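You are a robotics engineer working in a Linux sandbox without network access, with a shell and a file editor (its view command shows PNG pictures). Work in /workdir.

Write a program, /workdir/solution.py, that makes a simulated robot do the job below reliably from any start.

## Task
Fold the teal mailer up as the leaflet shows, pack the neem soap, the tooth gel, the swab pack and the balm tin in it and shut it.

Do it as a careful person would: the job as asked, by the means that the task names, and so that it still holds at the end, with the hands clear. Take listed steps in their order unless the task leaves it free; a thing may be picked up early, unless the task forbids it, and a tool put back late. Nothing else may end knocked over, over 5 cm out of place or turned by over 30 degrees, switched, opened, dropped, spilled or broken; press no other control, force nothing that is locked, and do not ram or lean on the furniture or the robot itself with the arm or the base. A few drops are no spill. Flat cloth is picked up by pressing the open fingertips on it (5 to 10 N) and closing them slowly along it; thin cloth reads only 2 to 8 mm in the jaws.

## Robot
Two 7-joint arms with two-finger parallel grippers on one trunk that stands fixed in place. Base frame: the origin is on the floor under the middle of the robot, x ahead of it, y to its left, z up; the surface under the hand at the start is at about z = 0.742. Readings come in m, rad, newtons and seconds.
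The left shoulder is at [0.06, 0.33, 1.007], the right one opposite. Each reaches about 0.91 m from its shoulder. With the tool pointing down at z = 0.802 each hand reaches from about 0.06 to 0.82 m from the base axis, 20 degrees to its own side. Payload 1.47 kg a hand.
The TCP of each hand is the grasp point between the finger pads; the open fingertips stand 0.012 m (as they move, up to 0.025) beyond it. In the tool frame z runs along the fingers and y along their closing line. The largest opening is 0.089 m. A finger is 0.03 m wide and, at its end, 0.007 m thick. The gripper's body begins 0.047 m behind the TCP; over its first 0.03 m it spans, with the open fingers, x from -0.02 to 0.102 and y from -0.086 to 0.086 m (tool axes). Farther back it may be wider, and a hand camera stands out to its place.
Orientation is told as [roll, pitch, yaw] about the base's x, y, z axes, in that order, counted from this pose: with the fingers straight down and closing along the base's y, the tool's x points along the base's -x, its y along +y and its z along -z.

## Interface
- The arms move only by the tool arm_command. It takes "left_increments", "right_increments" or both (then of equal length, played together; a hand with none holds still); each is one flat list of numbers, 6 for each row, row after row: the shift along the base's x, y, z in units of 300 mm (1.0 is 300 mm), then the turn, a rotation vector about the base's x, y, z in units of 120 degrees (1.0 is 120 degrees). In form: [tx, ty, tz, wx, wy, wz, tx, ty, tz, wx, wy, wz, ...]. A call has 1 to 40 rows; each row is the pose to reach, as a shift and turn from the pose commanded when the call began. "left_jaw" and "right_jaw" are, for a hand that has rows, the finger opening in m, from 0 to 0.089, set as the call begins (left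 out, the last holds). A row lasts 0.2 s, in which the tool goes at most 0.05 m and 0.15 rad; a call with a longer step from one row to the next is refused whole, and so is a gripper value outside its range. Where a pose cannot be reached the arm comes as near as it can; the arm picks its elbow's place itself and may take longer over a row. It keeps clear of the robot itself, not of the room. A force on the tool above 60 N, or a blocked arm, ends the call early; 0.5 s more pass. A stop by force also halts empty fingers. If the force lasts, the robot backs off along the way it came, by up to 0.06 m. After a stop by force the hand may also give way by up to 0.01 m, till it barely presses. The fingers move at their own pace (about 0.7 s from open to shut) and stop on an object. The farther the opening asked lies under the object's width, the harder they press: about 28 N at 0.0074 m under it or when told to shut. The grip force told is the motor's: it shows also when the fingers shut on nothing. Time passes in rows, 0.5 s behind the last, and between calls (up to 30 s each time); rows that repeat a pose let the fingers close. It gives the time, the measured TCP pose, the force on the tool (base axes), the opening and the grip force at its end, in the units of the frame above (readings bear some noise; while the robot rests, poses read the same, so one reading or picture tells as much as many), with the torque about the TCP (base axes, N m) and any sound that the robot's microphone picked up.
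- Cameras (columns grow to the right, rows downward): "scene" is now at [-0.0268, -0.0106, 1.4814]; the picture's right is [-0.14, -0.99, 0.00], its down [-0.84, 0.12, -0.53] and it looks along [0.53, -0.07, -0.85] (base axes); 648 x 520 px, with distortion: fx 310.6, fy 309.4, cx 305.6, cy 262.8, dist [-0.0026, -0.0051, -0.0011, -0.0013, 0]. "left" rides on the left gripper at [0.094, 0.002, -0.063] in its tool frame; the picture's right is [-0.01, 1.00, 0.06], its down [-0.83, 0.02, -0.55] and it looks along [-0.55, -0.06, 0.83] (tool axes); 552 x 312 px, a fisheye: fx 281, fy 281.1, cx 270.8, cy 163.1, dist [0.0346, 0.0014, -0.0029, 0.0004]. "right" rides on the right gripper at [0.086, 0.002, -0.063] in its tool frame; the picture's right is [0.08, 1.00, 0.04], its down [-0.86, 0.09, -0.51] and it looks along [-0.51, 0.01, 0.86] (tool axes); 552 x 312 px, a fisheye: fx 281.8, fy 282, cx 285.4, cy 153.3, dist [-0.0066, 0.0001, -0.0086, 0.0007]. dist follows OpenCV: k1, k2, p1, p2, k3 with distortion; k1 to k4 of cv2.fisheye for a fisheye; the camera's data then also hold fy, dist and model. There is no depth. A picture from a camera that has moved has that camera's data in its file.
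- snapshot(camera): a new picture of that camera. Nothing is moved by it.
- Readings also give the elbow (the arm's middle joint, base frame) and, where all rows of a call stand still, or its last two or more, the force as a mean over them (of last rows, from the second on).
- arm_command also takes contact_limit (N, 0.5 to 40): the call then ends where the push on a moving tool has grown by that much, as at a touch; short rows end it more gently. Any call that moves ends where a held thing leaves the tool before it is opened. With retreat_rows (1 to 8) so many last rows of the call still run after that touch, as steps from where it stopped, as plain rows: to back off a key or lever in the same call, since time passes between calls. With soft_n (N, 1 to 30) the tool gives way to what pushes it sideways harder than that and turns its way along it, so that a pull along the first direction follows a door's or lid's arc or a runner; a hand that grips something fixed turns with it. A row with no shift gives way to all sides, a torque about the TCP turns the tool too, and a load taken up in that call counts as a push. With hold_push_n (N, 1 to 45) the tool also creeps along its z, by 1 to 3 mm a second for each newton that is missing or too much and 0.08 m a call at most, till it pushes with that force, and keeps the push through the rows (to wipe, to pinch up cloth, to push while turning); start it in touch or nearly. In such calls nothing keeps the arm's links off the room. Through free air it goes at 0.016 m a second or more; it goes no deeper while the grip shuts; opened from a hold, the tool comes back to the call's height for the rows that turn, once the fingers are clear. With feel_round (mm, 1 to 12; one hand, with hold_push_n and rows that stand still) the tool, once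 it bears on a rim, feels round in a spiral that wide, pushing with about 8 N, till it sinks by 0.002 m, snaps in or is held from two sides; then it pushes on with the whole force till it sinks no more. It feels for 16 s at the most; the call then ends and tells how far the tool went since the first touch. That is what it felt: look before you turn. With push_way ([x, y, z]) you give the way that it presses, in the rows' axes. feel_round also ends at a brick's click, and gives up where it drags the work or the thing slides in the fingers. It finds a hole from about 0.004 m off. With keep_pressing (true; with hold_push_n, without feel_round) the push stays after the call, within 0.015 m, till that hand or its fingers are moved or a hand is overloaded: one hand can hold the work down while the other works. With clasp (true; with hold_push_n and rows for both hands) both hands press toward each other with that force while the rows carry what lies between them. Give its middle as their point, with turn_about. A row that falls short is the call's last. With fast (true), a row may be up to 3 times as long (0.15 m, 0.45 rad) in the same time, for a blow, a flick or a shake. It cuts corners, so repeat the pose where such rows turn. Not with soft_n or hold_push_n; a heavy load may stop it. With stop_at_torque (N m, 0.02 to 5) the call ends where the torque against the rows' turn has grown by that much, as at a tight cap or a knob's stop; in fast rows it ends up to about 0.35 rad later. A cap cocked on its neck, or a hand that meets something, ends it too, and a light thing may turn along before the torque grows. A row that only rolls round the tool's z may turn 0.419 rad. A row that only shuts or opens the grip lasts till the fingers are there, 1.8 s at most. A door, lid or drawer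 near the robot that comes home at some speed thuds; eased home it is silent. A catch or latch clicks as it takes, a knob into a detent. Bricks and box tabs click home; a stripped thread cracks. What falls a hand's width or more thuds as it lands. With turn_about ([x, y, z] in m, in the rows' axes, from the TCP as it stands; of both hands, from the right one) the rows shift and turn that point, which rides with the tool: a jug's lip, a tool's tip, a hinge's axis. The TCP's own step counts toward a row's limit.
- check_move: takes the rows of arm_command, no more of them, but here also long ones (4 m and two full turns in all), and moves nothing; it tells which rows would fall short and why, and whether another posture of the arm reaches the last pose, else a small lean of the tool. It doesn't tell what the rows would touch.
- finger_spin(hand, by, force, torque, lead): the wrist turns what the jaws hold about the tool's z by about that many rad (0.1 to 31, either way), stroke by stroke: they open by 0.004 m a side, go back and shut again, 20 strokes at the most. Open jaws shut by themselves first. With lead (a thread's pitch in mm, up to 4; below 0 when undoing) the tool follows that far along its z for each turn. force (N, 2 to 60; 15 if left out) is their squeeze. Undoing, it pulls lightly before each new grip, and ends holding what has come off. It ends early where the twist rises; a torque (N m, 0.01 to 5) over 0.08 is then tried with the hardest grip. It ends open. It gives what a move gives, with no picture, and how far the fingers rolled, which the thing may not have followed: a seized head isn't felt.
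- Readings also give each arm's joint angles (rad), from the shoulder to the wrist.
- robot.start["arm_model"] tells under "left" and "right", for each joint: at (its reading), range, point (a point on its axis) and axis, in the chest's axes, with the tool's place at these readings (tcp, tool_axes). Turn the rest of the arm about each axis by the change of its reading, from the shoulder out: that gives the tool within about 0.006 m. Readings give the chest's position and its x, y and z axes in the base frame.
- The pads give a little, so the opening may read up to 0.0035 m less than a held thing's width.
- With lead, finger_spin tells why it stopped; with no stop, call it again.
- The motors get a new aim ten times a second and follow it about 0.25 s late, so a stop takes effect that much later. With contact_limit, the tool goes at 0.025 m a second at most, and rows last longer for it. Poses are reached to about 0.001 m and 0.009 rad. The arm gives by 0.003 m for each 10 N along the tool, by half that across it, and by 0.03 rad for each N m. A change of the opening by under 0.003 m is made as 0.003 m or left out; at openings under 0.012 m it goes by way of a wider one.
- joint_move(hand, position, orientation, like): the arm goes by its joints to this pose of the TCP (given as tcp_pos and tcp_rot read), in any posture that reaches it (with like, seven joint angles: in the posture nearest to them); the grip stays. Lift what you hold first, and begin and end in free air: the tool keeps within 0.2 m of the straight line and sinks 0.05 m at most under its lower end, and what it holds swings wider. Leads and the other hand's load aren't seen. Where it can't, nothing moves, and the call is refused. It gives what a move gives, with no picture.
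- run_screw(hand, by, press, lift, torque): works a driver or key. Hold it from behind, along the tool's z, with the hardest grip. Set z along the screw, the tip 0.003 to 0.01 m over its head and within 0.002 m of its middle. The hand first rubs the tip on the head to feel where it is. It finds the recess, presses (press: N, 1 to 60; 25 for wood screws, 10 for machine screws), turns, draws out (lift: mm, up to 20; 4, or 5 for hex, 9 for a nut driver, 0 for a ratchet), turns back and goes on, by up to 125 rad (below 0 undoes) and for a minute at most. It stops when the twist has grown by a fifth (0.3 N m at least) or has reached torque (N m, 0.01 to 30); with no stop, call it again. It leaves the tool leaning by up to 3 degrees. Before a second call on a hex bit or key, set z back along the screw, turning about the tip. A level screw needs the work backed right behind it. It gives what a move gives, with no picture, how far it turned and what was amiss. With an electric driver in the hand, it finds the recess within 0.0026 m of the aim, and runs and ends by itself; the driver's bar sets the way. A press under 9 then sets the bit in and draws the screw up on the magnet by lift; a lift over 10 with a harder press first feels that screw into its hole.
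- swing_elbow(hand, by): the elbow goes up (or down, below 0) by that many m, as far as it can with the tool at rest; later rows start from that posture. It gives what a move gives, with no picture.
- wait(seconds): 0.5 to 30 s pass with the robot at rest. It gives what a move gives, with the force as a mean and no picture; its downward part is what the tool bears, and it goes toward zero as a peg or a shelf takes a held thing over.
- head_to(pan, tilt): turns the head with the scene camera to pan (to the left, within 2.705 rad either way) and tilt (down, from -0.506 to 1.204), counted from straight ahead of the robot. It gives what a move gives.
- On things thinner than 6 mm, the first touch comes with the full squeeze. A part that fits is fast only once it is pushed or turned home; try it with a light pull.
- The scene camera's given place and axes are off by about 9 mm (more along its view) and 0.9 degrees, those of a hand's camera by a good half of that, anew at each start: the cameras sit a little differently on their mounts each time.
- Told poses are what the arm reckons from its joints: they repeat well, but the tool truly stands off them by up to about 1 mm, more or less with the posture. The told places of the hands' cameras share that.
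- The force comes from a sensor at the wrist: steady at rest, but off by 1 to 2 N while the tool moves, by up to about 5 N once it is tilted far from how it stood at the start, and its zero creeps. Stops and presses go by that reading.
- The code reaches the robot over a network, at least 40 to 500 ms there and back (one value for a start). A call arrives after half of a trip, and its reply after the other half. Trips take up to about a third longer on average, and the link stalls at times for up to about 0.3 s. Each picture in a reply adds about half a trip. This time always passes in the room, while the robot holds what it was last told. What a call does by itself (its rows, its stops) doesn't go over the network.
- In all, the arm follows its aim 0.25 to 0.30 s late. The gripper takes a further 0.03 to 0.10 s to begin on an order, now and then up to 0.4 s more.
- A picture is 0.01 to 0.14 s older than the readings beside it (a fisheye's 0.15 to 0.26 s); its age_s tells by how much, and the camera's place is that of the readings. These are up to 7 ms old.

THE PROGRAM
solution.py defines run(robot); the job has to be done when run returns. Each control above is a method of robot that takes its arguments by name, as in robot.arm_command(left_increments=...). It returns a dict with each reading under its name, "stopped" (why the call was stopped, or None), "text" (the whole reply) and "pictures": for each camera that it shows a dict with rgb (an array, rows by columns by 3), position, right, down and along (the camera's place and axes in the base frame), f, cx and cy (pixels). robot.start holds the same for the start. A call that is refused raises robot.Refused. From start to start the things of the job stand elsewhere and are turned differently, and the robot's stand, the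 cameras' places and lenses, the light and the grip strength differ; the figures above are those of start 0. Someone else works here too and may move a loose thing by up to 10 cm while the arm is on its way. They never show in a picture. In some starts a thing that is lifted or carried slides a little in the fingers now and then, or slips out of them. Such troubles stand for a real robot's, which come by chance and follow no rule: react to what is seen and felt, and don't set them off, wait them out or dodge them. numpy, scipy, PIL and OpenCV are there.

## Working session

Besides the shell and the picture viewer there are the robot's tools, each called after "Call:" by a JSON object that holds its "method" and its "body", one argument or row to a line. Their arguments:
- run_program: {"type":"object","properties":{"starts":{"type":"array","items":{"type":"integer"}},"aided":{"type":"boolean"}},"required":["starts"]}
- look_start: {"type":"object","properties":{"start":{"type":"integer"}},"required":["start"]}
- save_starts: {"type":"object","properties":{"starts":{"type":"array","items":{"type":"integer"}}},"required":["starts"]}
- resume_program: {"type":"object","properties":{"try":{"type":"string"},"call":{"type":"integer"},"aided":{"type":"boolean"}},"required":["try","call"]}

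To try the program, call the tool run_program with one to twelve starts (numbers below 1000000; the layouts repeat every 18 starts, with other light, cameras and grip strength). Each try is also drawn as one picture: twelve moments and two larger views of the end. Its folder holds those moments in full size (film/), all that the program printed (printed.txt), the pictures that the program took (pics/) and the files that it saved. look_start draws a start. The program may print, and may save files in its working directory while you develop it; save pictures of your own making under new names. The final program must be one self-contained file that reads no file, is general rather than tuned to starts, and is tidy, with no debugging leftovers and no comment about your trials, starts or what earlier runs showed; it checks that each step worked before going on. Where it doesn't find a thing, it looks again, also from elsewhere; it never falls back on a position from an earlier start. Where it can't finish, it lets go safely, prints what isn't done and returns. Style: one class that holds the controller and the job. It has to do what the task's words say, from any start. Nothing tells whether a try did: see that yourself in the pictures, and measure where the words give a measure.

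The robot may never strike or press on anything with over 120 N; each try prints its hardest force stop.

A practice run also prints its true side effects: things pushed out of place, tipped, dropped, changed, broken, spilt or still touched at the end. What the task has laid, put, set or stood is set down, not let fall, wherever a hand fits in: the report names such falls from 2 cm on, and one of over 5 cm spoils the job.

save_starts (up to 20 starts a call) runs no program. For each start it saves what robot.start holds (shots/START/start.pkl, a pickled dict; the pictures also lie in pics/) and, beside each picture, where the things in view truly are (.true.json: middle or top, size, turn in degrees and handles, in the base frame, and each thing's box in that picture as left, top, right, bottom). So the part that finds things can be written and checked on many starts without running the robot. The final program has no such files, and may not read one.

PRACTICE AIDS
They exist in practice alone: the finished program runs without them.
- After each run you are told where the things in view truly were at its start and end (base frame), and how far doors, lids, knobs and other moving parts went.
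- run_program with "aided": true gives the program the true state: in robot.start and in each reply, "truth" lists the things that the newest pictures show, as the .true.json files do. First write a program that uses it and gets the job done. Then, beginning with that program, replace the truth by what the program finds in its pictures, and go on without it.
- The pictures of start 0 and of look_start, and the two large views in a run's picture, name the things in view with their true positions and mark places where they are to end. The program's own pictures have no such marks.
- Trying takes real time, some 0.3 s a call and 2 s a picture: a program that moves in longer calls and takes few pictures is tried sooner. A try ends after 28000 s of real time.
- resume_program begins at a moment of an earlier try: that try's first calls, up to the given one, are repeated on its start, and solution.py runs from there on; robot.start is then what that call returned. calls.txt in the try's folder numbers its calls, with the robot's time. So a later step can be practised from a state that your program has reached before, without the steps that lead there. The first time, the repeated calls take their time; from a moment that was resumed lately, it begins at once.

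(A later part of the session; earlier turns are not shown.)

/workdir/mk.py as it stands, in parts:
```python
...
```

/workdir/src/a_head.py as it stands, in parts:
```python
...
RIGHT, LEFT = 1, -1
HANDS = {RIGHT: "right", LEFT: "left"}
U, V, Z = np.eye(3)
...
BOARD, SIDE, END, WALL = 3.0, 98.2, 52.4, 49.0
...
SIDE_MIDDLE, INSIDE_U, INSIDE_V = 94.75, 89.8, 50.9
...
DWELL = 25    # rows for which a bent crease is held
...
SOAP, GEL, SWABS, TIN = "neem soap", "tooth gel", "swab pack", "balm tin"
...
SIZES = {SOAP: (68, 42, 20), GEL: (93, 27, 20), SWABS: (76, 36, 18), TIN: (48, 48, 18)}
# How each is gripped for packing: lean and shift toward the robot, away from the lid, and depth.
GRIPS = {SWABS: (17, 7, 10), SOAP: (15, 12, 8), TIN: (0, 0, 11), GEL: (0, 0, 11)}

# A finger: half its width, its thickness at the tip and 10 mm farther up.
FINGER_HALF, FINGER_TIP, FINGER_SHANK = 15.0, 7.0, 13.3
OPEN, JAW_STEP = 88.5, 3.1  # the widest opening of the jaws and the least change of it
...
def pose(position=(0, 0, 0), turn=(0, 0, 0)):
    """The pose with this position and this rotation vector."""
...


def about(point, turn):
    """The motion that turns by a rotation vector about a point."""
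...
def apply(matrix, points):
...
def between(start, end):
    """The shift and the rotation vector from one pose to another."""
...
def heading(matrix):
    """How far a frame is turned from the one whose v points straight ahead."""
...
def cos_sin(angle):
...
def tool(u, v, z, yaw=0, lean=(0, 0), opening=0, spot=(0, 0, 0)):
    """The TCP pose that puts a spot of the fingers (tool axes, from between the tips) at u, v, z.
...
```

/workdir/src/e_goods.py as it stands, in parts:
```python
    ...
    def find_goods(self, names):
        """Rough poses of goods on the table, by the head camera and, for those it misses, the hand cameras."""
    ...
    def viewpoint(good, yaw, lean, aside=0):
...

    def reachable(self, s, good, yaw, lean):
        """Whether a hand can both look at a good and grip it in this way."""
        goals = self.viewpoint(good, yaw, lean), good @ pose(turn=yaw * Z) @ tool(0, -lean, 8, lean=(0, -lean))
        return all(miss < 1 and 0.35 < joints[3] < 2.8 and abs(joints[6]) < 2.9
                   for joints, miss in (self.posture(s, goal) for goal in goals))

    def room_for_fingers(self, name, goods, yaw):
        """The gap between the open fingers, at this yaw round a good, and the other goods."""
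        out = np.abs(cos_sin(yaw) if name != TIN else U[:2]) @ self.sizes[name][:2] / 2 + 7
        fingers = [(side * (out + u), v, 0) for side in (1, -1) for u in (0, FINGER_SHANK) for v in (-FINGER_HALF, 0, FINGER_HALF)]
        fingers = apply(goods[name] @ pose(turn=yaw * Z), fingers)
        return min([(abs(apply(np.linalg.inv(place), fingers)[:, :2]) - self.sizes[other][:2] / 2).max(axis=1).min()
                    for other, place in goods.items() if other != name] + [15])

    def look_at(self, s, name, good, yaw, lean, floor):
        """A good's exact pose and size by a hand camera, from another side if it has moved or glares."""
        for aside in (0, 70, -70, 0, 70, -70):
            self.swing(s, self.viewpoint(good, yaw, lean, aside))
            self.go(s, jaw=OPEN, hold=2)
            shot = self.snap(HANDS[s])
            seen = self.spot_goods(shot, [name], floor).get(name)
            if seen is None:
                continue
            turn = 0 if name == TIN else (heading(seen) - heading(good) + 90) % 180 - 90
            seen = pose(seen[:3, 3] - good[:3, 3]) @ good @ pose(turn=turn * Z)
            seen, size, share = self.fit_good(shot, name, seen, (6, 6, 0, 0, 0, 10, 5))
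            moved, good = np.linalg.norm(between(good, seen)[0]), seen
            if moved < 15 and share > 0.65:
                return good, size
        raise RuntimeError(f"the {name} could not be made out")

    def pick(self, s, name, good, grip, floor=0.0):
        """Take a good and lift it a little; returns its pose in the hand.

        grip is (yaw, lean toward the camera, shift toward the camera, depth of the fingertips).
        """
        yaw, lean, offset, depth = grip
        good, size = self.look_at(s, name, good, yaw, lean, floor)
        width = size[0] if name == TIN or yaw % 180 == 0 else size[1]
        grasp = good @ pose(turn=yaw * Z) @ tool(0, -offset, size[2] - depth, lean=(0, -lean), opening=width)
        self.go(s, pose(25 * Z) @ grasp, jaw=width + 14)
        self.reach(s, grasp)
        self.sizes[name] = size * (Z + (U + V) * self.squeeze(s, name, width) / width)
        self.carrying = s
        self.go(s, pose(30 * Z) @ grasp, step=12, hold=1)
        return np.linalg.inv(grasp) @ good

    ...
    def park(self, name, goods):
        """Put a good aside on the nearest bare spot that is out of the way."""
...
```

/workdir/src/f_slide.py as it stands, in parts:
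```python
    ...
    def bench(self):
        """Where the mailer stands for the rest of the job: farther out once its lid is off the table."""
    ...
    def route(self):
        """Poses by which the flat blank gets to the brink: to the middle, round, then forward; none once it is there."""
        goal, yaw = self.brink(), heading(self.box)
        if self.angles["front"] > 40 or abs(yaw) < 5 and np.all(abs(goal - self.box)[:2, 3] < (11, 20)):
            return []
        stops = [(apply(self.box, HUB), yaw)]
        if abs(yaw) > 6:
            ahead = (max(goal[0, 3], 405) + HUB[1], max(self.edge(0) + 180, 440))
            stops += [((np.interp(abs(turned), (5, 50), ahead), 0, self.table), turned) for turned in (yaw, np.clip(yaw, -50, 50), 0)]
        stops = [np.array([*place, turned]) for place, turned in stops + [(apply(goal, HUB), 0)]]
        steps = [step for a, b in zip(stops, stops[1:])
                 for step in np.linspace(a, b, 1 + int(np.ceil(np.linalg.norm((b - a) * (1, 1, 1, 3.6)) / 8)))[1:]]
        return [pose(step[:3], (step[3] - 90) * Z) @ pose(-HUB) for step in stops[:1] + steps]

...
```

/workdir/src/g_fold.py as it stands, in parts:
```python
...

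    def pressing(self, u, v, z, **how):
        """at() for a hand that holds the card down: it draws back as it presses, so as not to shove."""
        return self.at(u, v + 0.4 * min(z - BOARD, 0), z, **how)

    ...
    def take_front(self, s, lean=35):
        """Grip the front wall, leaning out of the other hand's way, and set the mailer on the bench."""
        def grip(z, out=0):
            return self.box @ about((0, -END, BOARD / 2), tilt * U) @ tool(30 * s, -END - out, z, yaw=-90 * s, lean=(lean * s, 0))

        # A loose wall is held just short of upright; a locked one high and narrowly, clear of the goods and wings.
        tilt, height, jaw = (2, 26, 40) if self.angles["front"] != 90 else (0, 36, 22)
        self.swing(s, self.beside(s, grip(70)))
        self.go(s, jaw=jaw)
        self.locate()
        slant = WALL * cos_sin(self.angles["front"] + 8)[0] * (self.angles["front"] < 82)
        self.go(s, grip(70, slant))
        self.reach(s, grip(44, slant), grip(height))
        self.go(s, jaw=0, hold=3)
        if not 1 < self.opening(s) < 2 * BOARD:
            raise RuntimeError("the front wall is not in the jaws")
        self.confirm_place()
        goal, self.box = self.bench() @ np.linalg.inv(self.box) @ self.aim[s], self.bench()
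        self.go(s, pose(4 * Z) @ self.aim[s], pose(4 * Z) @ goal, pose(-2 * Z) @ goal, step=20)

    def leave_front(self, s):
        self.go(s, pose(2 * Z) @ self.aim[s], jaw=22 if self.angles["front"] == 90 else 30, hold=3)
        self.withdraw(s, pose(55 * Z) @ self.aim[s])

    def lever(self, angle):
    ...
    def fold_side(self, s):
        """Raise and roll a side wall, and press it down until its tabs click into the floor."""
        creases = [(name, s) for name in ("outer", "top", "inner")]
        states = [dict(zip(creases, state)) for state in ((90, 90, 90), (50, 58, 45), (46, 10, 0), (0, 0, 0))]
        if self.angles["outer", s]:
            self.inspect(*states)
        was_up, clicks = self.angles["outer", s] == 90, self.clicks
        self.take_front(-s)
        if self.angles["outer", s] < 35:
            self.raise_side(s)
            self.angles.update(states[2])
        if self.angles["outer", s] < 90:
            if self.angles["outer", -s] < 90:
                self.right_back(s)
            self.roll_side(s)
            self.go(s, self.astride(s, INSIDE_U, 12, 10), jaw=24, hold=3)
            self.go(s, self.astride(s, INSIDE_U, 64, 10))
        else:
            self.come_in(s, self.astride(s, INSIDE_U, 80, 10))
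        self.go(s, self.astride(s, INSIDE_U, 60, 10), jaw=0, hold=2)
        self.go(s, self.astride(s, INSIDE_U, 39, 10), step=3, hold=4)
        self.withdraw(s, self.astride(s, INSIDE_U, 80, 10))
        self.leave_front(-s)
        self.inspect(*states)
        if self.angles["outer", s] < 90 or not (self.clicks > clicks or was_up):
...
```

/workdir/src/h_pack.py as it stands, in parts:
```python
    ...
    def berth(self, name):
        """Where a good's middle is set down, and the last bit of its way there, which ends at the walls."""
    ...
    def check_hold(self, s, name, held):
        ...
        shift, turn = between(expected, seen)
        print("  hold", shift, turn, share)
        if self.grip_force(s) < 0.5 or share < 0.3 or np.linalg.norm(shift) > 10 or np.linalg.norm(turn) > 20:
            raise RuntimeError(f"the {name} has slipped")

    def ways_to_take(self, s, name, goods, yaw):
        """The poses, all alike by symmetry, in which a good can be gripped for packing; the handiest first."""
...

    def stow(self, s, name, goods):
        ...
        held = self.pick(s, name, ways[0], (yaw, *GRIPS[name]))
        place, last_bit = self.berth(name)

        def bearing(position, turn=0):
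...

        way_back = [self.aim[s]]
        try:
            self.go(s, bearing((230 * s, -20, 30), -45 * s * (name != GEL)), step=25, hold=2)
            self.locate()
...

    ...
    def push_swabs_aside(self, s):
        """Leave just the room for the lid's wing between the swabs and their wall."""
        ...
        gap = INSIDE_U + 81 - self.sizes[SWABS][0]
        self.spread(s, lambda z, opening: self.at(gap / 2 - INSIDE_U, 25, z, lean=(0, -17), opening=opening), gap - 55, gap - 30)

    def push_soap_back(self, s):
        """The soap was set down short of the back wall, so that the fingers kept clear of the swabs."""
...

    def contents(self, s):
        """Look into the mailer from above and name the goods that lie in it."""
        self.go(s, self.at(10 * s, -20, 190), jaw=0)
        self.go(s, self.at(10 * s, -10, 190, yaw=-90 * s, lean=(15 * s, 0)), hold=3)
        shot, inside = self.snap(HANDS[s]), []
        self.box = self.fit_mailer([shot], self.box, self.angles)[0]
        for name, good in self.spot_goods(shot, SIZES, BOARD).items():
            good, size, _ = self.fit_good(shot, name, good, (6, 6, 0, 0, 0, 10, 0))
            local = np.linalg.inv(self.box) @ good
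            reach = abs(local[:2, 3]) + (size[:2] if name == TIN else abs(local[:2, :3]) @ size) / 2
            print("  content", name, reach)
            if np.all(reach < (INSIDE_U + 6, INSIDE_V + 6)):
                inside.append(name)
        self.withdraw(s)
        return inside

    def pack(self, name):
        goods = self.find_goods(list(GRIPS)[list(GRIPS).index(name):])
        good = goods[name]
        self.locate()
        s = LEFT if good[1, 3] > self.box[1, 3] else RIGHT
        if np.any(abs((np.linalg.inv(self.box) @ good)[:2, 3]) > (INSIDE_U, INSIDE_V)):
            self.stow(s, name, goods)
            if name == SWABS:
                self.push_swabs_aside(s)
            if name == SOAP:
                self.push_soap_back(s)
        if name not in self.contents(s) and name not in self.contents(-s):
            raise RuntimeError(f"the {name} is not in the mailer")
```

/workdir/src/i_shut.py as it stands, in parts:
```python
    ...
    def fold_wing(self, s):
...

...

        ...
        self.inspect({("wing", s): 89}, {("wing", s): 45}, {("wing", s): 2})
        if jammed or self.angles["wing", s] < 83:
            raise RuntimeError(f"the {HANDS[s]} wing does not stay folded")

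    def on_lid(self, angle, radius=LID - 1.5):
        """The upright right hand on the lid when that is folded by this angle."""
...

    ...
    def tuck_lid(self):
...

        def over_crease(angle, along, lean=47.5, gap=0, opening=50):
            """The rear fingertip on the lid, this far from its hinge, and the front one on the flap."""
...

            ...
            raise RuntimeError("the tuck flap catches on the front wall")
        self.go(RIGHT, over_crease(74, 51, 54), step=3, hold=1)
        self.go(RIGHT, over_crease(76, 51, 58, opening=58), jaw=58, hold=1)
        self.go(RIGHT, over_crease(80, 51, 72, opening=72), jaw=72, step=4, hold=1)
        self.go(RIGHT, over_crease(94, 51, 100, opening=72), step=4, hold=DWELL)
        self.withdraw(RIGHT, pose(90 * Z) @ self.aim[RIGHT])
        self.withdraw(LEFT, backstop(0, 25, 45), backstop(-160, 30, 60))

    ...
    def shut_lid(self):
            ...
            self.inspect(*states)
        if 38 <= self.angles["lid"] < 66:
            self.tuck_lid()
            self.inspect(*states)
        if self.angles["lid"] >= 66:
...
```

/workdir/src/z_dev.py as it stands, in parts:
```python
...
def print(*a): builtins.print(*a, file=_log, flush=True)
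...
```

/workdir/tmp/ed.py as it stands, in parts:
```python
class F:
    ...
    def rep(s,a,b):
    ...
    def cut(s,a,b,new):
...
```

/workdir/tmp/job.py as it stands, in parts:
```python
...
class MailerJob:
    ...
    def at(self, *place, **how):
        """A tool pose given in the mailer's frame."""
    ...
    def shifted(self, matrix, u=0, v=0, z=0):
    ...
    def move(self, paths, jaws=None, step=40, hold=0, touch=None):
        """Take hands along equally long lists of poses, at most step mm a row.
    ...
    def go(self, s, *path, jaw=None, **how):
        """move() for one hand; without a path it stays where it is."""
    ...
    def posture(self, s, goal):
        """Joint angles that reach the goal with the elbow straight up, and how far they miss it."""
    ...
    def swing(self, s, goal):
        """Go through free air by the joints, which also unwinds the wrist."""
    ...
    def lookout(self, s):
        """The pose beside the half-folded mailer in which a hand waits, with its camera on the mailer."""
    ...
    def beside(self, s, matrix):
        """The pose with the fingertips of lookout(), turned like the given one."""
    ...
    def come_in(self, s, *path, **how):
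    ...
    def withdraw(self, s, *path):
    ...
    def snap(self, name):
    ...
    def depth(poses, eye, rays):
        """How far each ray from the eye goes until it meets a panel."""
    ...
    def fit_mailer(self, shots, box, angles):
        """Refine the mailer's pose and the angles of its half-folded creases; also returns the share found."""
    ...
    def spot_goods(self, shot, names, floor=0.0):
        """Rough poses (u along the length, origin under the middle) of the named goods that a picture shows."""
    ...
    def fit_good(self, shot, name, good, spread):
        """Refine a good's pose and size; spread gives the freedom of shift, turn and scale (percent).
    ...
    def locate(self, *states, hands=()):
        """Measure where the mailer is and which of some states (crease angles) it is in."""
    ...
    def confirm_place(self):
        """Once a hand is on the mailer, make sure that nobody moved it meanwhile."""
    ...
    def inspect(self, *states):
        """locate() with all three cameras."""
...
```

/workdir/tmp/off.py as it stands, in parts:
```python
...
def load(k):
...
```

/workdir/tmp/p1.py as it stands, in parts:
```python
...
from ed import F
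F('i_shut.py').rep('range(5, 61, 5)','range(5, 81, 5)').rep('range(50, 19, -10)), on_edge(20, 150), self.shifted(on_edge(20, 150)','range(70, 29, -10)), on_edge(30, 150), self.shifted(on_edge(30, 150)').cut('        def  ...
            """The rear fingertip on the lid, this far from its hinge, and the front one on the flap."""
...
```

```bash
cd /workdir/tmp && cat ed.py && cat > e1.py <<'EOF'
from ed import *
F('i_shut.py').rep('''        self.go(RIGHT, over_crease(74, 51, 54), step=3, hold=1)
        self.go(RIGHT, over_crease(76, 51, 58, opening=58), jaw=58, hold=1)
        self.go(RIGHT, over_crease(80, 51, 72, opening=72), jaw=72, step=4, hold=1)
        self.go(RIGHT, over_crease(94, 51, 100, opening=72), step=4, hold=DWELL)
''','''        # The front finger rises over the wall before the jaws open, or it would drag the mailer along.
        for angle, lean, opening in ((73, 62, 50), (75, 69, 56), (77, 76, 62), (79, 84, 68)):
            self.go(RIGHT, over_crease(angle, 51, lean, opening=opening), jaw=opening, step=3, hold=1)
        self.go(RIGHT, over_crease(94, 51, 100, opening=68), step=4, hold=DWELL)
''').rep('self.angles["wing", s] < 83','self.angles["wing", s] < 78').rep('''    def on_lid(self''','''    def recentre(self):
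        """If the mailer has strayed, slide it back to the bench between both hands."""
        def flank(s, gap):
            return self.at(s * (SIDE + 1.5 + gap), 0, 35, yaw=-90 * s, lean=(62 * s, 0), opening=60, spot=FINGER_HALF * U)

        shift, turn = between(self.box, self.bench())
        if np.linalg.norm(shift) < 15 and np.linalg.norm(turn) < 8:
            return
        for s in HANDS:
            self.come_in(s, flank(s, 60), jaw=60)
        self.confirm_place()
        self.move({s: [flank(s, 12)] for s in HANDS})
        self.move({s: [flank(s, 0)] for s in HANDS}, step=4)
        self.box = self.bench()
        self.move({s: [flank(s, 0)] for s in HANDS}, step=8, hold=1)
        self.move({s: [flank(s, 60), self.lookout(s)] for s in HANDS})
        self.inspect({"lid": self.angles["lid"]})

    def on_lid(self''').rep('''        self.inspect(*states)
        if self.angles["lid"] < 38:
''','''        self.inspect(*states)
        if self.angles["lid"] < 38:
            self.recentre()
''').rep('''        if 38 <= self.angles["lid"] < 66:
''','''        if 38 <= self.angles["lid"] < 66:
            self.recentre()
''')
F('f_slide.py').rep('max(self.edge(0) + 180, 440)','np.clip(self.edge(0) + 180, 460, 520)')
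F('g_fold.py').rep('''        tilt, height, jaw = (2, 26, 40) if self.angles["front"] != 90 else (0, 36, 22)
''','''        tilt, height, jaw, detour = (0, 36, 22, 100) if self.is_tray() else (2, 26, 40, 0)
''').rep('''        self.go(s, grip(70, slant))
''','''        self.go(s, self.shifted(grip(70, slant + detour / 10), u=detour * s), grip(70, slant))
''').rep('''        self.go(s, pose(2 * Z) @ self.aim[s], jaw=22 if self.angles["front"] == 90 else 30, hold=3)
        self.withdraw(s, pose(55 * Z) @ self.aim[s])
''','''        jaw, detour = (22, 100) if self.is_tray() else (30, 0)
        self.go(s, pose(2 * Z) @ self.aim[s], jaw=jaw, hold=3)
        self.withdraw(s, pose(55 * Z) @ self.aim[s], self.shifted(self.aim[s], detour * s, -detour / 10, 55))
''').rep('''    def pressing(self''','''    def is_tray(self):
        """Whether a side wall is locked, and with it the front and back walls."""
        return self.angles["front"] == 90

    def pressing(self''')
F('e_goods.py').rep('''    def reachable(self, s, good, yaw, lean):
        """Whether a hand can both look at a good and grip it in this way."""
        goals = self.viewpoint(good, yaw, lean), good @ pose(turn=yaw * Z) @ tool(0, -lean, 8, lean=(0, -lean))
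        return all(miss < 1 and 0.35 < joints[3] < 2.8 and abs(joints[6]) < 2.9
                   for joints, miss in (self.posture(s, goal) for goal in goals))
''','''    def reachable(self, s, good, yaw, lean):
        """Whether a hand can both look at a good and grip it in this way."""
        goals = self.viewpoint(good, yaw, lean), good @ pose(turn=yaw * Z) @ tool(0, -lean, 8, lean=(0, -lean))
        return all(miss < 1 and 0.35 < joints[3] < 2.8 and abs(joints[6]) < 2.9
                   for joints, miss in (self.posture(s, goal) for goal in goals))

    def in_mailer(self, good):
        return self.is_tray() and np.all(abs((np.linalg.inv(self.box) @ good)[:2, 3]) < (SIDE, END))
''').rep('''        """The gap between the open fingers, at this yaw round a good, and the other goods."""
        out = np.abs(cos_sin(yaw) if name != TIN else U[:2]) @ self.sizes[name][:2] / 2 + 7
        fingers = [(side * (out + u), v, 0) for side in (1, -1) for u in (0, FINGER_SHANK) for v in (-FINGER_HALF, 0, FINGER_HALF)]
        fingers = apply(goods[name] @ pose(turn=yaw * Z), fingers)
        return min([(abs(apply(np.linalg.inv(place), fingers)[:, :2]) - self.sizes[other][:2] / 2).max(axis=1).min()
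                    for other, place in goods.items() if other != name] + [15])
''','''        """The gap from the open fingers, at this yaw round a good, to the other goods and the mailer's walls."""
        def beyond(place, half):
            return (abs(apply(np.linalg.inv(place) @ goods[name] @ pose(turn=yaw * Z), fingers)[:, :2]) - half).max(axis=1)

        out = np.abs(cos_sin(yaw) if name != TIN else U[:2]) @ self.sizes[name][:2] / 2
        fingers = [(side * (out + u), v * FINGER_HALF, 0) for side in (1, -1) for u in np.linspace(4, 7 + FINGER_SHANK, 4) for v in (-1, 0, 1)]
        walls = abs(beyond(self.box, (SIDE_MIDDLE, END))).min() - BOARD / 2 if self.is_tray() else np.inf
        return min(15, walls, *(beyond(place, self.sizes[other][:2] / 2).min() for other, place in goods.items() if other != name))
''').rep('''    def look_at(self, s, name, good, yaw, lean, floor):''','''    def look_at(self, s, name, good, yaw, lean):''').rep('''        for aside in (0, 70, -70, 0, 70, -70):
            self.swing(s, self.viewpoint(good, yaw, lean, aside))
            self.go(s, jaw=OPEN, hold=2)
            shot = self.snap(HANDS[s])
            seen = self.spot_goods(shot, [name], floor).get(name)
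''','''        for aside, enough in zip((0, 70, -70, 0, 70, -70), np.linspace(0.65, 0.45, 6)):
            view = self.viewpoint(good, yaw, lean, aside)
            if self.posture(s, view)[1] > 1:
                continue
            if self.in_mailer(good):  # straight there, and leaning away from the lid
                self.go(s, about(good[:3, 3], 15 * self.box[:3, 0]) @ view)
            else:
                self.swing(s, view)
            self.go(s, jaw=OPEN, hold=2)
            shot = self.snap(HANDS[s])
            seen = self.spot_goods(shot, [name], good[2, 3] - self.table).get(name)
''').rep('share > 0.65:','share > enough:').rep('def pick(self, s, name, good, grip, floor=0.0):','def pick(self, s, name, good, grip):').rep('self.look_at(s, name, good, yaw, lean, floor)','self.look_at(s, name, good, yaw, lean)').rep('self.go(s, pose(30 * Z) @ grasp, step=12, hold=1)','self.go(s, pose((62 if self.in_mailer(good) else 30) * Z) @ grasp, step=12, hold=1)')
F('a_head.py').rep('''# How each is gripped for packing: lean and shift toward the robot, away from the lid, and depth.
GRIPS = {SWABS: (17, 7, 10), SOAP: (15, 12, 8), TIN: (0, 0, 11), GEL: (0, 0, 11)}
''','''# How each is gripped for packing: yaw (of the right hand), lean and shift away from the lid, and depth.
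GRIPS = {SWABS: (0, 17, 7, 10), SOAP: (0, 15, 12, 8), TIN: (0, 0, 0, 11), GEL: (-90, 0, 0, 11)}
''')
F('h_pack.py').cut('    def ways_to_take','        place, last_bit = self.berth(name)','''    def ways_to_take(self, s, name, goods):
        """The poses, all alike by symmetry, in which a good can be gripped for packing; the handiest first."""
        yaw, lean = s * GRIPS[name][0], GRIPS[name][1]
        handiest = -s * (20 if self.in_mailer(goods[name]) else 115)
        ways = [goods[name] @ pose(turn=turn * Z) for turn in range(0, 360, 30 if name == TIN else 180)
                if self.room_for_fingers(name, goods, turn + yaw) > 3]
        return sorted((way for way in ways if self.reachable(s, way, yaw, lean)),
                      key=lambda way: abs((heading(way) + yaw - handiest + 180) % 360 - 180))

    def stow(self, s, name, good):
        """Carry a good to its berth; the hand ends above the mailer."""
        held = self.pick(s, name, good, (s * GRIPS[name][0], *GRIPS[name][1:]))
''').rep('''        way_back = [self.aim[s]]
''','''        way_back, height = [self.aim[s]], (self.aim[s] @ held)[2, 3] - self.table
''').rep('bearing((230 * s, -20, 30)','bearing((230 * s, -20, height)').rep('''        print("  hold", shift, turn, share)
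''','').rep('self.at(gap / 2 - INSIDE_U, 25, z, lean=(0, -17), opening=opening)','self.at(gap / 2 - INSIDE_U, 23, z, lean=(0, -22), opening=opening)')
s=open('../src/h_pack.py').read()
s=s[:s.index('    def contents(self, s):')]+'''    def contents(self, s):
        """Look into the mailer from above; returns the poses of the goods that lie in it."""
        self.go(s, self.at(10 * s, -20, 190), jaw=0)
        self.go(s, self.at(10 * s, -10, 190, yaw=-90 * s, lean=(15 * s, 0)), hold=3)
        shot, inside = self.snap(HANDS[s]), {}
        self.box = self.fit_mailer([shot], self.box, self.angles)[0]
        for name, good in self.spot_goods(shot, SIZES, BOARD).items():
            good, size, _ = self.fit_good(shot, name, good, (6, 6, 0, 0, 0, 10, 0))
            local = np.linalg.inv(self.box) @ good
            extent = abs(local[:2, 3]) + (size[:2] if name == TIN else abs(local[:2, :3]) @ size) / 2
            if np.all(extent < (INSIDE_U + 6, INSIDE_V + 8)):
                inside[name] = good
        self.withdraw(s)
        return inside

    def pack(self, name):
        """Put a good in its berth.  One that has slipped into the mailer is taken again if the fingers fit round it."""
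        goods = self.find_goods(list(GRIPS)[list(GRIPS).index(name):])
        self.locate()
        s = LEFT if goods[name][1, 3] > self.box[1, 3] else RIGHT
        if self.in_mailer(goods[name]):
            goods.update(self.contents(s))
        ways = self.ways_to_take(s, name, goods)
        if ways:
            self.stow(s, name, ways[0])
            if name == SWABS:
                self.push_swabs_aside(s)
            if name == SOAP:
                self.push_soap_back(s)
        elif not self.in_mailer(goods[name]):
            self.park(name, goods)
            raise RuntimeError(f"the {name} lay awkwardly")
        if name not in self.contents(s) and name not in self.contents(-s):
            raise RuntimeError(f"the {name} is not in the mailer")
'''
open('../src/h_pack.py','w').write(s)
EOF
python3 e1.py && cd .. && ./mk.py 'part()' && sed -n 1,40p tmp/off.py; sed -n 20,50p src/h_pack.py
```

```text
class F:
    def __init__(s,p): s.p='/workdir/src/'+p; s.s=open(s.p).read()
    def rep(s,a,b):
        assert s.s.count(a)>=1,a; s.s=s.s.replace(a,b); s.w(); return s
    def cut(s,a,b,new):
        i=s.s.index(a); k=s.s.index(b,i) if b else len(s.s); s.s=s.s[:i]+new+s.s[k:]; s.w(); return s
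    def add(s,new): s.s+=new; s.w(); return s
    def w(s): open(s.p,'w').write(s.s)
import glob,pickle,json,os,time,sys
import numpy as np, cv2
np.set_printoptions(precision=2,suppress=True,linewidth=200)
src=''.join(open(f).read() for f in sorted(glob.glob('/workdir/src/[a-y]_*.py')))
open('/workdir/tmp/job.py','w').write(src)
sys.path.insert(0,'/workdir/tmp')
from job import *
class Fake:
    def __init__(s,st): s.start=st; s.pics=st.get('pictures')
    def snapshot(s,camera): return {'pictures':s.pics}
def load(k):
    st=pickle.load(open(f'/workdir/shots/{k}/start.pkl','rb')); j=MailerJob(Fake(st))
    T={t['name']:t for c in ('left','right','scene') for t in json.load(open(f'/workdir/shots/{k}/pics/000_{c}.true.json'))['things']}
    j.table=np.mean([T['teal mailer']['foot_top_z'][0],T['teal mailer']['foot_top_z'][1]-.003,T['teal mailer']['centre'][2]-.0015])*1000
    return j,T
STARTS=sorted(map(int,os.listdir('/workdir/shots')))
def draw(j,shot,sc=2,extra=()):
    im=cv2.resize((np.clip(shot['rgb'],0,1)**0.8*255).astype(np.uint8),None,fx=sc,fy=sc,interpolation=cv2.INTER_CUBIC)
    _,o,n=j.trace_mailer(shot,lambda x:(j.panel_poses(j.box,j.angles),j.mounts),None)
    for p in o(None): cv2.circle(im,tuple(np.round((p+.5)*sc-.5).astype(int).tolist()),1,(255,0,0),-1)
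    for P in extra:
        for p in P: cv2.circle(im,tuple(np.round((p+.5)*sc-.5).astype(int).tolist()),1,(255,0,255),-1)
    return im[::-1,::-1,::-1] if shot['name']!='scene' else im[...,::-1]
def mont(ims,cols,out='/workdir/tmp/a.png'):
    H=max(i.shape[0] for i in ims);W=max(i.shape[1] for i in ims)
    ims=[cv2.copyMakeBorder(np.ascontiguousarray(i),0,H-i.shape[0],0,W-i.shape[1],0) for i in ims]
    while len(ims)%cols: ims.append(ims[0]*0)
    cv2.imwrite(out,np.vstack([np.hstack(ims[i:i+cols]) for i in range(0,len(ims),cols)]))
def snapshot(path):
    d=pickle.load(open(glob.glob('/workdir/runs/'+path)[0],'rb')); j=MailerJob.__new__(MailerJob); j.__dict__.update(d['state'])
    j.robot=Fake({'pictures':{d['name']:d['pic']}}); return j,j.snap(d['name']),d['truth']
def crop(j,shot,im,sc,r=90):
    c=(j.project(shot,j.camera(shot),apply(j.box,(0,0,70)))*sc).astype(int)
    return im[max(c[1]-r*sc*3//4,0):c[1]+r*sc*3//4,max(c[0]-r*sc,0):c[0]+r*sc]

    def ways_to_take(self, s, name, goods):
        """The poses, all alike by symmetry, in which a good can be gripped for packing; the handiest first."""
        yaw, lean = s * GRIPS[name][0], GRIPS[name][1]
        handiest = -s * (20 if self.in_mailer(goods[name]) else 115)
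        ways = [goods[name] @ pose(turn=turn * Z) for turn in range(0, 360, 30 if name == TIN else 180)
                if self.room_for_fingers(name, goods, turn + yaw) > 3]
        return sorted((way for way in ways if self.reachable(s, way, yaw, lean)),
                      key=lambda way: abs((heading(way) + yaw - handiest + 180) % 360 - 180))

    def stow(self, s, name, good):
        """Carry a good to its berth; the hand ends above the mailer."""
        held = self.pick(s, name, good, (s * GRIPS[name][0], *GRIPS[name][1:]))
        place, last_bit = self.berth(name)

        def bearing(position, turn=0):
            return self.box @ pose(position, turn * Z) @ np.linalg.inv(held)

        way_back, height = [self.aim[s]], (self.aim[s] @ held)[2, 3] - self.table
        try:
            self.go(s, bearing((230 * s, -20, height), -45 * s * (name != GEL)), step=25, hold=2)
            self.locate()
            self.check_hold(s, name, held)
            way_back[:0] = bearing(place - last_bit + 62 * Z), pose(35 * Z) @ self.aim[s]
            self.go(s, *way_back[1::-1], step=20)
            self.reach(s, bearing(place - last_bit + 25 * Z))
            self.go(s, bearing(place + 25 * Z), step=4, hold=1)
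            self.go(s, bearing(place), step=2.5, touch=3)
        except RuntimeError:
            self.go(s, *way_back, step=20)
            raise
```

```bash
cd /workdir/tmp && cat > t8.py <<'EOF'
from off import *
j,T=load(1)
for x in (335,380,435,470,570):
  for y in (-100,0,100):
    j.box=pose((x,y,j.table),-90*Z); s=1; o=f'{x} {y}: '
    for g in (j.at(130,-62,70,yaw=-90,lean=(35,0)), j.at(30,-52,36,yaw=-90,lean=(35,0)), j.beside(1,j.at(30,-52,36,yaw=-90,lean=(35,0))), j.lookout(1),
              *(j.at(SIDE+1.5+gap,0,35,yaw=-90,lean=(62,0),opening=60,spot=FINGER_HALF*U) for gap in (60,0))):
        q,m=j.posture(1,g); o+=f'{q[3]:.2f}/{q[5]:.1f}/{m:.0f}  '
    print(o)
EOF
python3 t8.py; python3 t6.py 2>&1 | tail -20 | cut -c1-200
```

```text
335 -100: 3.06/0.9/0  2.98/0.6/0  2.69/1.2/0  2.45/1.6/0  2.60/1.2/0  2.68/1.1/0  
335 0: 3.04/0.6/0  2.77/0.4/0  2.82/1.0/0  2.67/1.5/0  2.71/1.1/0  2.72/1.1/0  
335 100: 2.84/0.4/0  2.51/0.3/0  2.82/0.8/0  2.78/1.3/0  2.70/1.0/0  2.63/1.0/0  
380 -100: 2.91/0.9/0  2.83/0.6/0  2.56/1.1/0  2.33/1.6/0  2.47/1.2/0  2.54/1.2/0  
380 0: 2.89/0.6/0  2.67/0.4/0  2.67/1.0/0  2.53/1.4/0  2.57/1.1/0  2.58/1.1/0  
380 100: 2.73/0.5/0  2.44/0.3/0  2.68/0.8/0  2.63/1.3/0  2.56/1.0/0  2.50/1.0/0  
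435 -100: 2.72/0.8/0  2.66/0.6/0  2.39/1.1/0  2.17/1.6/0  2.30/1.2/0  2.37/1.2/0  
435 0: 2.71/0.7/0  2.53/0.5/0  2.49/1.0/0  2.36/1.4/0  2.40/1.1/0  2.40/1.1/0  
435 100: 2.58/0.5/0  2.32/0.4/0  2.49/0.8/0  2.45/1.3/0  2.39/1.1/0  2.34/1.0/0  
470 -100: 2.60/0.9/0  2.55/0.7/0  2.28/1.1/0  2.06/1.6/0  2.19/1.3/0  2.25/1.2/0  
470 0: 2.59/0.7/0  2.43/0.5/0  2.37/1.0/0  2.24/1.4/0  2.28/1.2/0  2.29/1.1/0  
470 100: 2.48/0.6/0  2.24/0.4/0  2.37/0.8/0  2.33/1.3/0  2.27/1.1/0  2.23/1.0/0  
570 -100: 2.25/0.9/0  2.21/0.7/0  1.91/1.2/0  1.69/1.6/0  1.82/1.3/0  1.88/1.2/0  
570 0: 2.25/0.8/0  2.11/0.6/0  1.99/1.0/0  1.87/1.5/0  1.91/1.2/0  1.92/1.1/0  
570 100: 2.16/0.7/0  1.94/0.6/0  2.00/0.9/0  1.96/1.3/0  1.91/1.1/0  1.87/1.0/0  
Traceback (most recent call last):
  File "/workdir/tmp/t6.py", line 17, in <module>
    w.append(len(j.ways_to_take(s,n,j.G,-90*s*(n==GEL))))
                 ~~~~~~~~~~~~~~^^^^^^^^^^^^^^^^^^^^^^^^
TypeError: MailerJob.ways_to_take() takes 4 positional arguments but 5 were given
```

```bash
cd /workdir/tmp && sed -i 's/j.ways_to_take(s,n,j.G,-90\*s\*(n==GEL))/j.ways_to_take(s,n,j.G)/' t6.py && python3 t6.py 2>&1 | tail -20 | cut -c1-160
```

```text
0 edge 335 swab0 [571, -406] balm0 [565, 317] toot0 [424, 332] [2, 2, 2, 11]
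1 edge 412 balm0 [649, 416] toot0 [463, -514] [2, 2, 2, 11]
2 edge 386 balm0 [568, -316] toot0 [652, -412] swab0 [532, 326] [2, 2, 2, 11]
3 edge 368 toot0 [535, -331] neem0 [403, -448] swab0 [580, 326] [2, 2, 1, 11]
4 edge 363 neem25 [409, 431] swab0 [547, -325] balm0 [628, -397] toot0 [544, 458] [1, 2, 2, 11]
5 edge 330 toot0 [505, -331] balm0 [424, -412] swab0 [550, 443] [2, 2, 2, 11]
6 edge 294 balm25 [424, -316] swab0 [511, -382] toot0 [424, 332] [2, 2, 2, 12]
7 edge 411 toot0 [550, 332] neem0 [643, 416] balm0 [598, -316] [2, 2, 2, 12]
8 edge 278 toot0 [451, -331] balm0 [550, -394] neem0 [439, 323] [2, 1, 1, 11]
9 edge 336 neem0 [592, 323] swab0 [478, 326] toot0 [394, -493] [2, 1, 2, 11]
10 edge 371 neem0 [631, 323] balm0 [463, 317] toot0 [463, -487] [2, 2, 2, 11]
11 edge 404 swab0 [565, -457] toot0 [568, 479] [2, 2, 2, 11]
12 edge 353 toot0 [595, 497] swab0 [541, -325] neem0 [637, -403] balm0 [502, 428] [2, 2, 2, 11]
13 edge 307 neem0 [442, -322] toot0 [553, -409] balm0 [415, 413] [2, 2, 2, 11]
14 edge 245 neem25 [412, -415] balm0 [424, 338] swab0 [499, -340] toot0 [541, 332] [1, 2, 2, 11]
15 edge 321 swab25 [496, -361] balm0 [586, 317] toot0 [406, -445] neem0 [454, 323] [2, 2, 2, 11]
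16 edge 375 toot0 [577, 374] balm0 [481, -316] swab0 [565, -385] [2, 2, 2, 11]
17 edge 329 toot0 [514, 332] neem0 [625, 386] swab0 [517, -367] [2, 2, 2, 11]
```

Call:
{"method": "run_program", "body": {
  "starts": [1,4,7,9,10,11,12,13,16,17,20,26],
  "aided": true
}}

```text
start 1: the program ran to its end; ended at 1087 s after 600 calls; force stops 0; side effects: none; picture: runs/067_start1/film.png
truly, at the start (base frame, m): teal mailer middle [0.515, -0.083, 0.744], turned -96.0 degrees; neem soap middle [0.551, 0.312, 0.753], turned 13.0 degrees; teal mailer inside top [0.519, -0.083, 0.746], turned -96.0 degrees; tooth gel middle [0.624, -0.301, 0.754], turned -57.0 degrees; swab pack middle [0.529, -0.41, 0.752], turned -88.0 degrees; balm tin middle [0.682, 0.104, 0.752], turned -160.0 degrees; teal mailer right inner wall middle [0.495, -0.26, 0.744], turned to 0.0 degrees (shut 90.0, open 0.0); teal mailer right wall top middle [0.498, -0.233, 0.744], turned to 0.0 degrees (shut 90.0, open 0.0); teal mailer right front ear middle [0.427, -0.191, 0.744], turned to -0.0 degrees (shut 90.0, open 0.0); teal mailer right outer wall middle [0.501, -0.205, 0.744], turned to 0.0 degrees (shut 90.0, open 0.0); teal mailer right back ear middle [0.577, -0.208, 0.744], turned to 0.0 degrees (shut 90.0, open 0.0); teal mailer left front ear middle [0.452, 0.042, 0.744], turned to -0.0 degrees (shut 90.0, open 0.0); teal mailer front wall middle [0.438, -0.074, 0.744], turned to 0.0 degrees (shut 90.0, open 0.0); teal mailer left wall top middle [0.531, 0.067, 0.744], turned to 0.0 degrees (shut 90.0, open 0.0); teal mailer left outer wall middle [0.528, 0.039, 0.744], turned to 0.0 degrees (shut 90.0, open 0.0); teal mailer left inner wall middle [0.534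, 0.094, 0.744], turned to 0.0 degrees (shut 90.0, open 0.0)
truly, at the end (base frame, m): teal mailer inside top [0.478, -0.004, 0.746], turned -90.0 degrees; teal mailer right wall top middle [0.474, -0.1, 0.793], turned to 92.2 degrees (shut 90.0, open 0.0); teal mailer left wall top middle [0.473, 0.091, 0.793], turned to 90.8 degrees (shut 90.0, open 0.0); teal mailer right outer wall middle [0.474, -0.103, 0.769], turned to 89.4 degrees (shut 90.0, open 0.0); teal mailer left outer wall middle [0.473, 0.094, 0.769], turned to 89.4 degrees (shut 90.0, open 0.0); teal mailer right inner wall middle [0.474, -0.096, 0.769], turned to 87.0 degrees (shut 90.0, open 0.0); teal mailer right lid wing middle [0.474, -0.091, 0.774], turned to 90.5 degrees (shut 90.0, open 0.0); teal mailer left inner wall middle [0.473, 0.087, 0.769], turned to 88.4 degrees (shut 90.0, open 0.0); teal mailer left lid wing middle [0.474, 0.082, 0.774], turned to 91.3 degrees (shut 90.0, open 0.0)
truly, parts that move: teal mailer right inner wall turns from 90 (shut) to 0 (open) degrees: 0 at the start, 0 to 108.9 on the way, 87 at the end; teal mailer right wall top turns from 90 (shut) to 0 (open) degrees: 0 at the start, 0 to 98.7 on the way, 92.2 at the end; teal mailer right front ear turns from 90 (shut) to 0 (open) degrees: -0 at the start, -20.1 to 152.1 on the way, 89.4 at the end; teal mailer right outer wall turns from 90 (shut) to 0 (open) degrees: 0 at the start, 0 to 90.6 on the way, 89.4 at the end; teal mailer right back ear turns from 90 (shut) to 0 (open) degrees: 0 at the start, -67.9 to 159.7 on the way, 89.4 at the end; teal mailer left front ear turns from 90 (shut) to 0 (open) degrees: -0 at the start, -20.1 to 154 on the way, 89.4 at the end; teal mailer front wall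 turns from 90 (shut) to 0 (open) degrees: 0 at the start, 0 to 143.3 on the way, 89.4 at the end; teal mailer left wall top turns from 90 (shut) to 0 (open) degrees: 0 at the start, -0.2 to 98.6 on the way, 90.8 at the end

start 4: the program ran to its end; ended at 1438 s after 638 calls; force stops 0; side effects: none; picture: runs/067_start4/film.png
truly, at the start (base frame, m): teal mailer middle [0.47, 0.182, 0.736], turned -113.0 degrees; neem soap middle [0.35, 0.383, 0.744], turned 89.0 degrees; teal mailer inside top [0.474, 0.181, 0.738], turned -113.0 degrees; tooth gel middle [0.529, 0.421, 0.745], turned -54.0 degrees; swab pack middle [0.599, -0.207, 0.744], turned -73.0 degrees; balm tin middle [0.551, -0.117, 0.744], turned -9.0 degrees; teal mailer right back ear middle [0.494, 0.045, 0.736], turned to 0.0 degrees (shut 90.0, open 0.0); teal mailer right lid wing middle [0.571, 0.026, 0.736], turned to 0.0 degrees (shut 90.0, open 0.0); teal mailer left inner wall middle [0.54, 0.346, 0.736], turned to 0.0 degrees (shut 90.0, open 0.0); teal mailer right inner wall middle [0.401, 0.018, 0.736], turned to 0.0 degrees (shut 90.0, open 0.0); teal mailer left wall top middle [0.529, 0.321, 0.736], turned to 0.0 degrees (shut 90.0, open 0.0); teal mailer right wall top middle [0.411, 0.043, 0.736], turned to 0.0 degrees (shut 90.0, open 0.0); teal mailer right outer wall middle [0.422, 0.069, 0.736], turned to 0.0 degrees (shut 90.0, open 0.0); teal mailer left outer wall middle [0.518, 0.296, 0.736], turned to 0.0 degrees (shut 90.0, open 0.0); teal mailer left front ear middle [0.446, 0.32, 0.736], turned to -0.0 degrees (shut 90.0, open 0.0); teal mailer lid middle [0.61, 0.123, 0.736], turned to -0.0 degrees (shut 90.0, open 0.0)
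truly, at the end (base frame, m): teal mailer inside top [0.48, 0.0, 0.738], turned -86.0 degrees; balm tin middle [0.464, -0.052, 0.747], turned 102.0 degrees; teal mailer left wall top middle [0.469, 0.094, 0.785], turned to 92.2 degrees (shut 90.0, open 0.0); teal mailer right wall top middle [0.483, -0.096, 0.785], turned to 92.4 degrees (shut 90.0, open 0.0); teal mailer left lid wing middle [0.467, 0.085, 0.784], turned to 91.5 degrees (shut 90.0, open 0.0); teal mailer right front ear middle [0.453, -0.098, 0.76], turned to 89.4 degrees (shut 90.0, open 0.0); teal mailer right lid wing middle [0.479, -0.088, 0.784], turned to 88.0 degrees (shut 90.0, open 0.0); teal mailer left outer wall middle [0.469, 0.098, 0.761], turned to 89.4 degrees (shut 90.0, open 0.0); teal mailer right outer wall middle [0.483, -0.099, 0.761], turned to 89.4 degrees (shut 90.0, open 0.0); teal mailer left inner wall middle [0.469, 0.09, 0.761], turned to 87.0 degrees (shut 90.0, open 0.0); teal mailer right inner wall middle [0.483, -0.092, 0.761], turned to 86.8 degrees (shut 90.0, open 0.0)
truly, parts that move: teal mailer right back ear turns from 90 (shut) to 0 (open) degrees: 0 at the start, -69.9 to 154.9 on the way, 89.4 at the end; teal mailer right lid wing turns from 90 (shut) to 0 (open) degrees: 0 at the start, -14.5 to 152.4 on the way, 88 at the end; teal mailer left inner wall turns from 90 (shut) to 0 (open) degrees: 0 at the start, 0 to 108.8 on the way, 87 at the end; teal mailer right inner wall turns from 90 (shut) to 0 (open) degrees: 0 at the start, 0 to 109 on the way, 86.8 at the end; teal mailer left wall top turns from 90 (shut) to 0 (open) degrees: 0 at the start, -0.2 to 98.6 on the way, 92.2 at the end; teal mailer right wall top turns from 90 (shut) to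 0 (open) degrees: 0 at the start, 0 to 98.7 on the way, 92.4 at the end; teal mailer right outer wall turns from 90 (shut) to 0 (open) degrees: 0 at the start, 0 to 90.5 on the way, 89.4 at the end; teal mailer left outer wall turns from 90 (shut) to 0 (open) degrees: 0 at the start, 0 to 90.6 on the way, 89.4 at the end

start 7: the program ran to its end; ended at 1104 s after 575 calls; force stops 0; side effects: none; picture: runs/067_start7/film.png
truly, at the start (base frame, m): teal mailer middle [0.523, 0.037, 0.749], turned -119.0 degrees; neem soap middle [0.715, 0.269, 0.757], turned 110.0 degrees; teal mailer inside top [0.527, 0.035, 0.75], turned -119.0 degrees; tooth gel middle [0.549, 0.265, 0.757], turned 90.0 degrees; swab pack middle [0.467, -0.315, 0.757], turned 147.0 degrees; balm tin middle [0.661, -0.312, 0.757], turned 76.0 degrees; teal mailer right inner wall middle [0.438, -0.119, 0.749], turned to 0.0 degrees (shut 90.0, open 0.0); teal mailer right wall top middle [0.451, -0.095, 0.749], turned to 0.0 degrees (shut 90.0, open 0.0); teal mailer right outer wall middle [0.464, -0.071, 0.749], turned to 0.0 degrees (shut 90.0, open 0.0); teal mailer right back ear middle [0.533, -0.102, 0.749], turned to 0.0 degrees (shut 90.0, open 0.0); teal mailer right front ear middle [0.4, -0.03, 0.749], turned to -0.0 degrees (shut 90.0, open 0.0); teal mailer right lid wing middle [0.608, -0.128, 0.749], turned to 0.0 degrees (shut 90.0, open 0.0); teal mailer back wall middle [0.591, 0.0, 0.749], turned to -0.0 degrees (shut 90.0, open 0.0); teal mailer front wall middle [0.456, 0.074, 0.749], turned to -0.0 degrees (shut 90.0, open 0.0); teal mailer lid middle [0.657, -0.036, 0.749], turned to -0.0 degrees (shut 90.0, open 0.0); teal mailer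 left front ear middle [0.513, 0.177, 0.749], turned to -0.0 degrees (shut 90.0, open 0.0)
truly, at the end (base frame, m): teal mailer inside top [0.491, -0.001, 0.75], turned -89.0 degrees; teal mailer left wall top middle [0.485, 0.094, 0.798], turned to 92.7 degrees (shut 90.0, open 0.0); teal mailer right wall top middle [0.488, -0.096, 0.798], turned to 93.0 degrees (shut 90.0, open 0.0); teal mailer right front ear middle [0.458, -0.096, 0.772], turned to 89.4 degrees (shut 90.0, open 0.0); teal mailer left outer wall middle [0.485, 0.098, 0.774], turned to 89.4 degrees (shut 90.0, open 0.0); teal mailer right outer wall middle [0.489, -0.099, 0.774], turned to 89.4 degrees (shut 90.0, open 0.0); teal mailer left inner wall middle [0.485, 0.091, 0.774], turned to 86.4 degrees (shut 90.0, open 0.0); teal mailer right inner wall middle [0.488, -0.092, 0.774], turned to 86.1 degrees (shut 90.0, open 0.0); teal mailer left lid wing middle [0.486, 0.086, 0.778], turned to 91.7 degrees (shut 90.0, open 0.0); teal mailer right lid wing middle [0.489, -0.087, 0.778], turned to 91.6 degrees (shut 90.0, open 0.0)
truly, parts that move: teal mailer right inner wall turns from 90 (shut) to 0 (open) degrees: 0 at the start, 0 to 108.8 on the way, 86.1 at the end; teal mailer right wall top turns from 90 (shut) to 0 (open) degrees: 0 at the start, 0 to 98.4 on the way, 93 at the end; teal mailer right outer wall turns from 90 (shut) to 0 (open) degrees: 0 at the start, 0 to 90.6 on the way, 89.4 at the end; teal mailer right back ear turns from 90 (shut) to 0 (open) degrees: 0 at the start, -57.4 to 156.5 on the way, 89.4 at the end; teal mailer right front ear turns from 90 (shut) to 0 (open) degrees: -0 at the start, -27.9 to 153.8 on the way, 89.4 at the end; teal mailer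 right lid wing turns from 90 (shut) to 0 (open) degrees: 0 at the start, -8.1 to 154 on the way, 91.6 at the end; teal mailer back wall turns from 90 (shut) to 0 (open) degrees: -0 at the start, -0 to 155.8 on the way, 91.1 at the end; teal mailer front wall turns from 90 (shut) to 0 (open) degrees: -0 at the start, -0.1 to 146.1 on the way, 89.3 at the end

start 9: the program ran to its end; ended at 1275 s after 638 calls; force stops 0; side effects: none; picture: runs/067_start9/film.png
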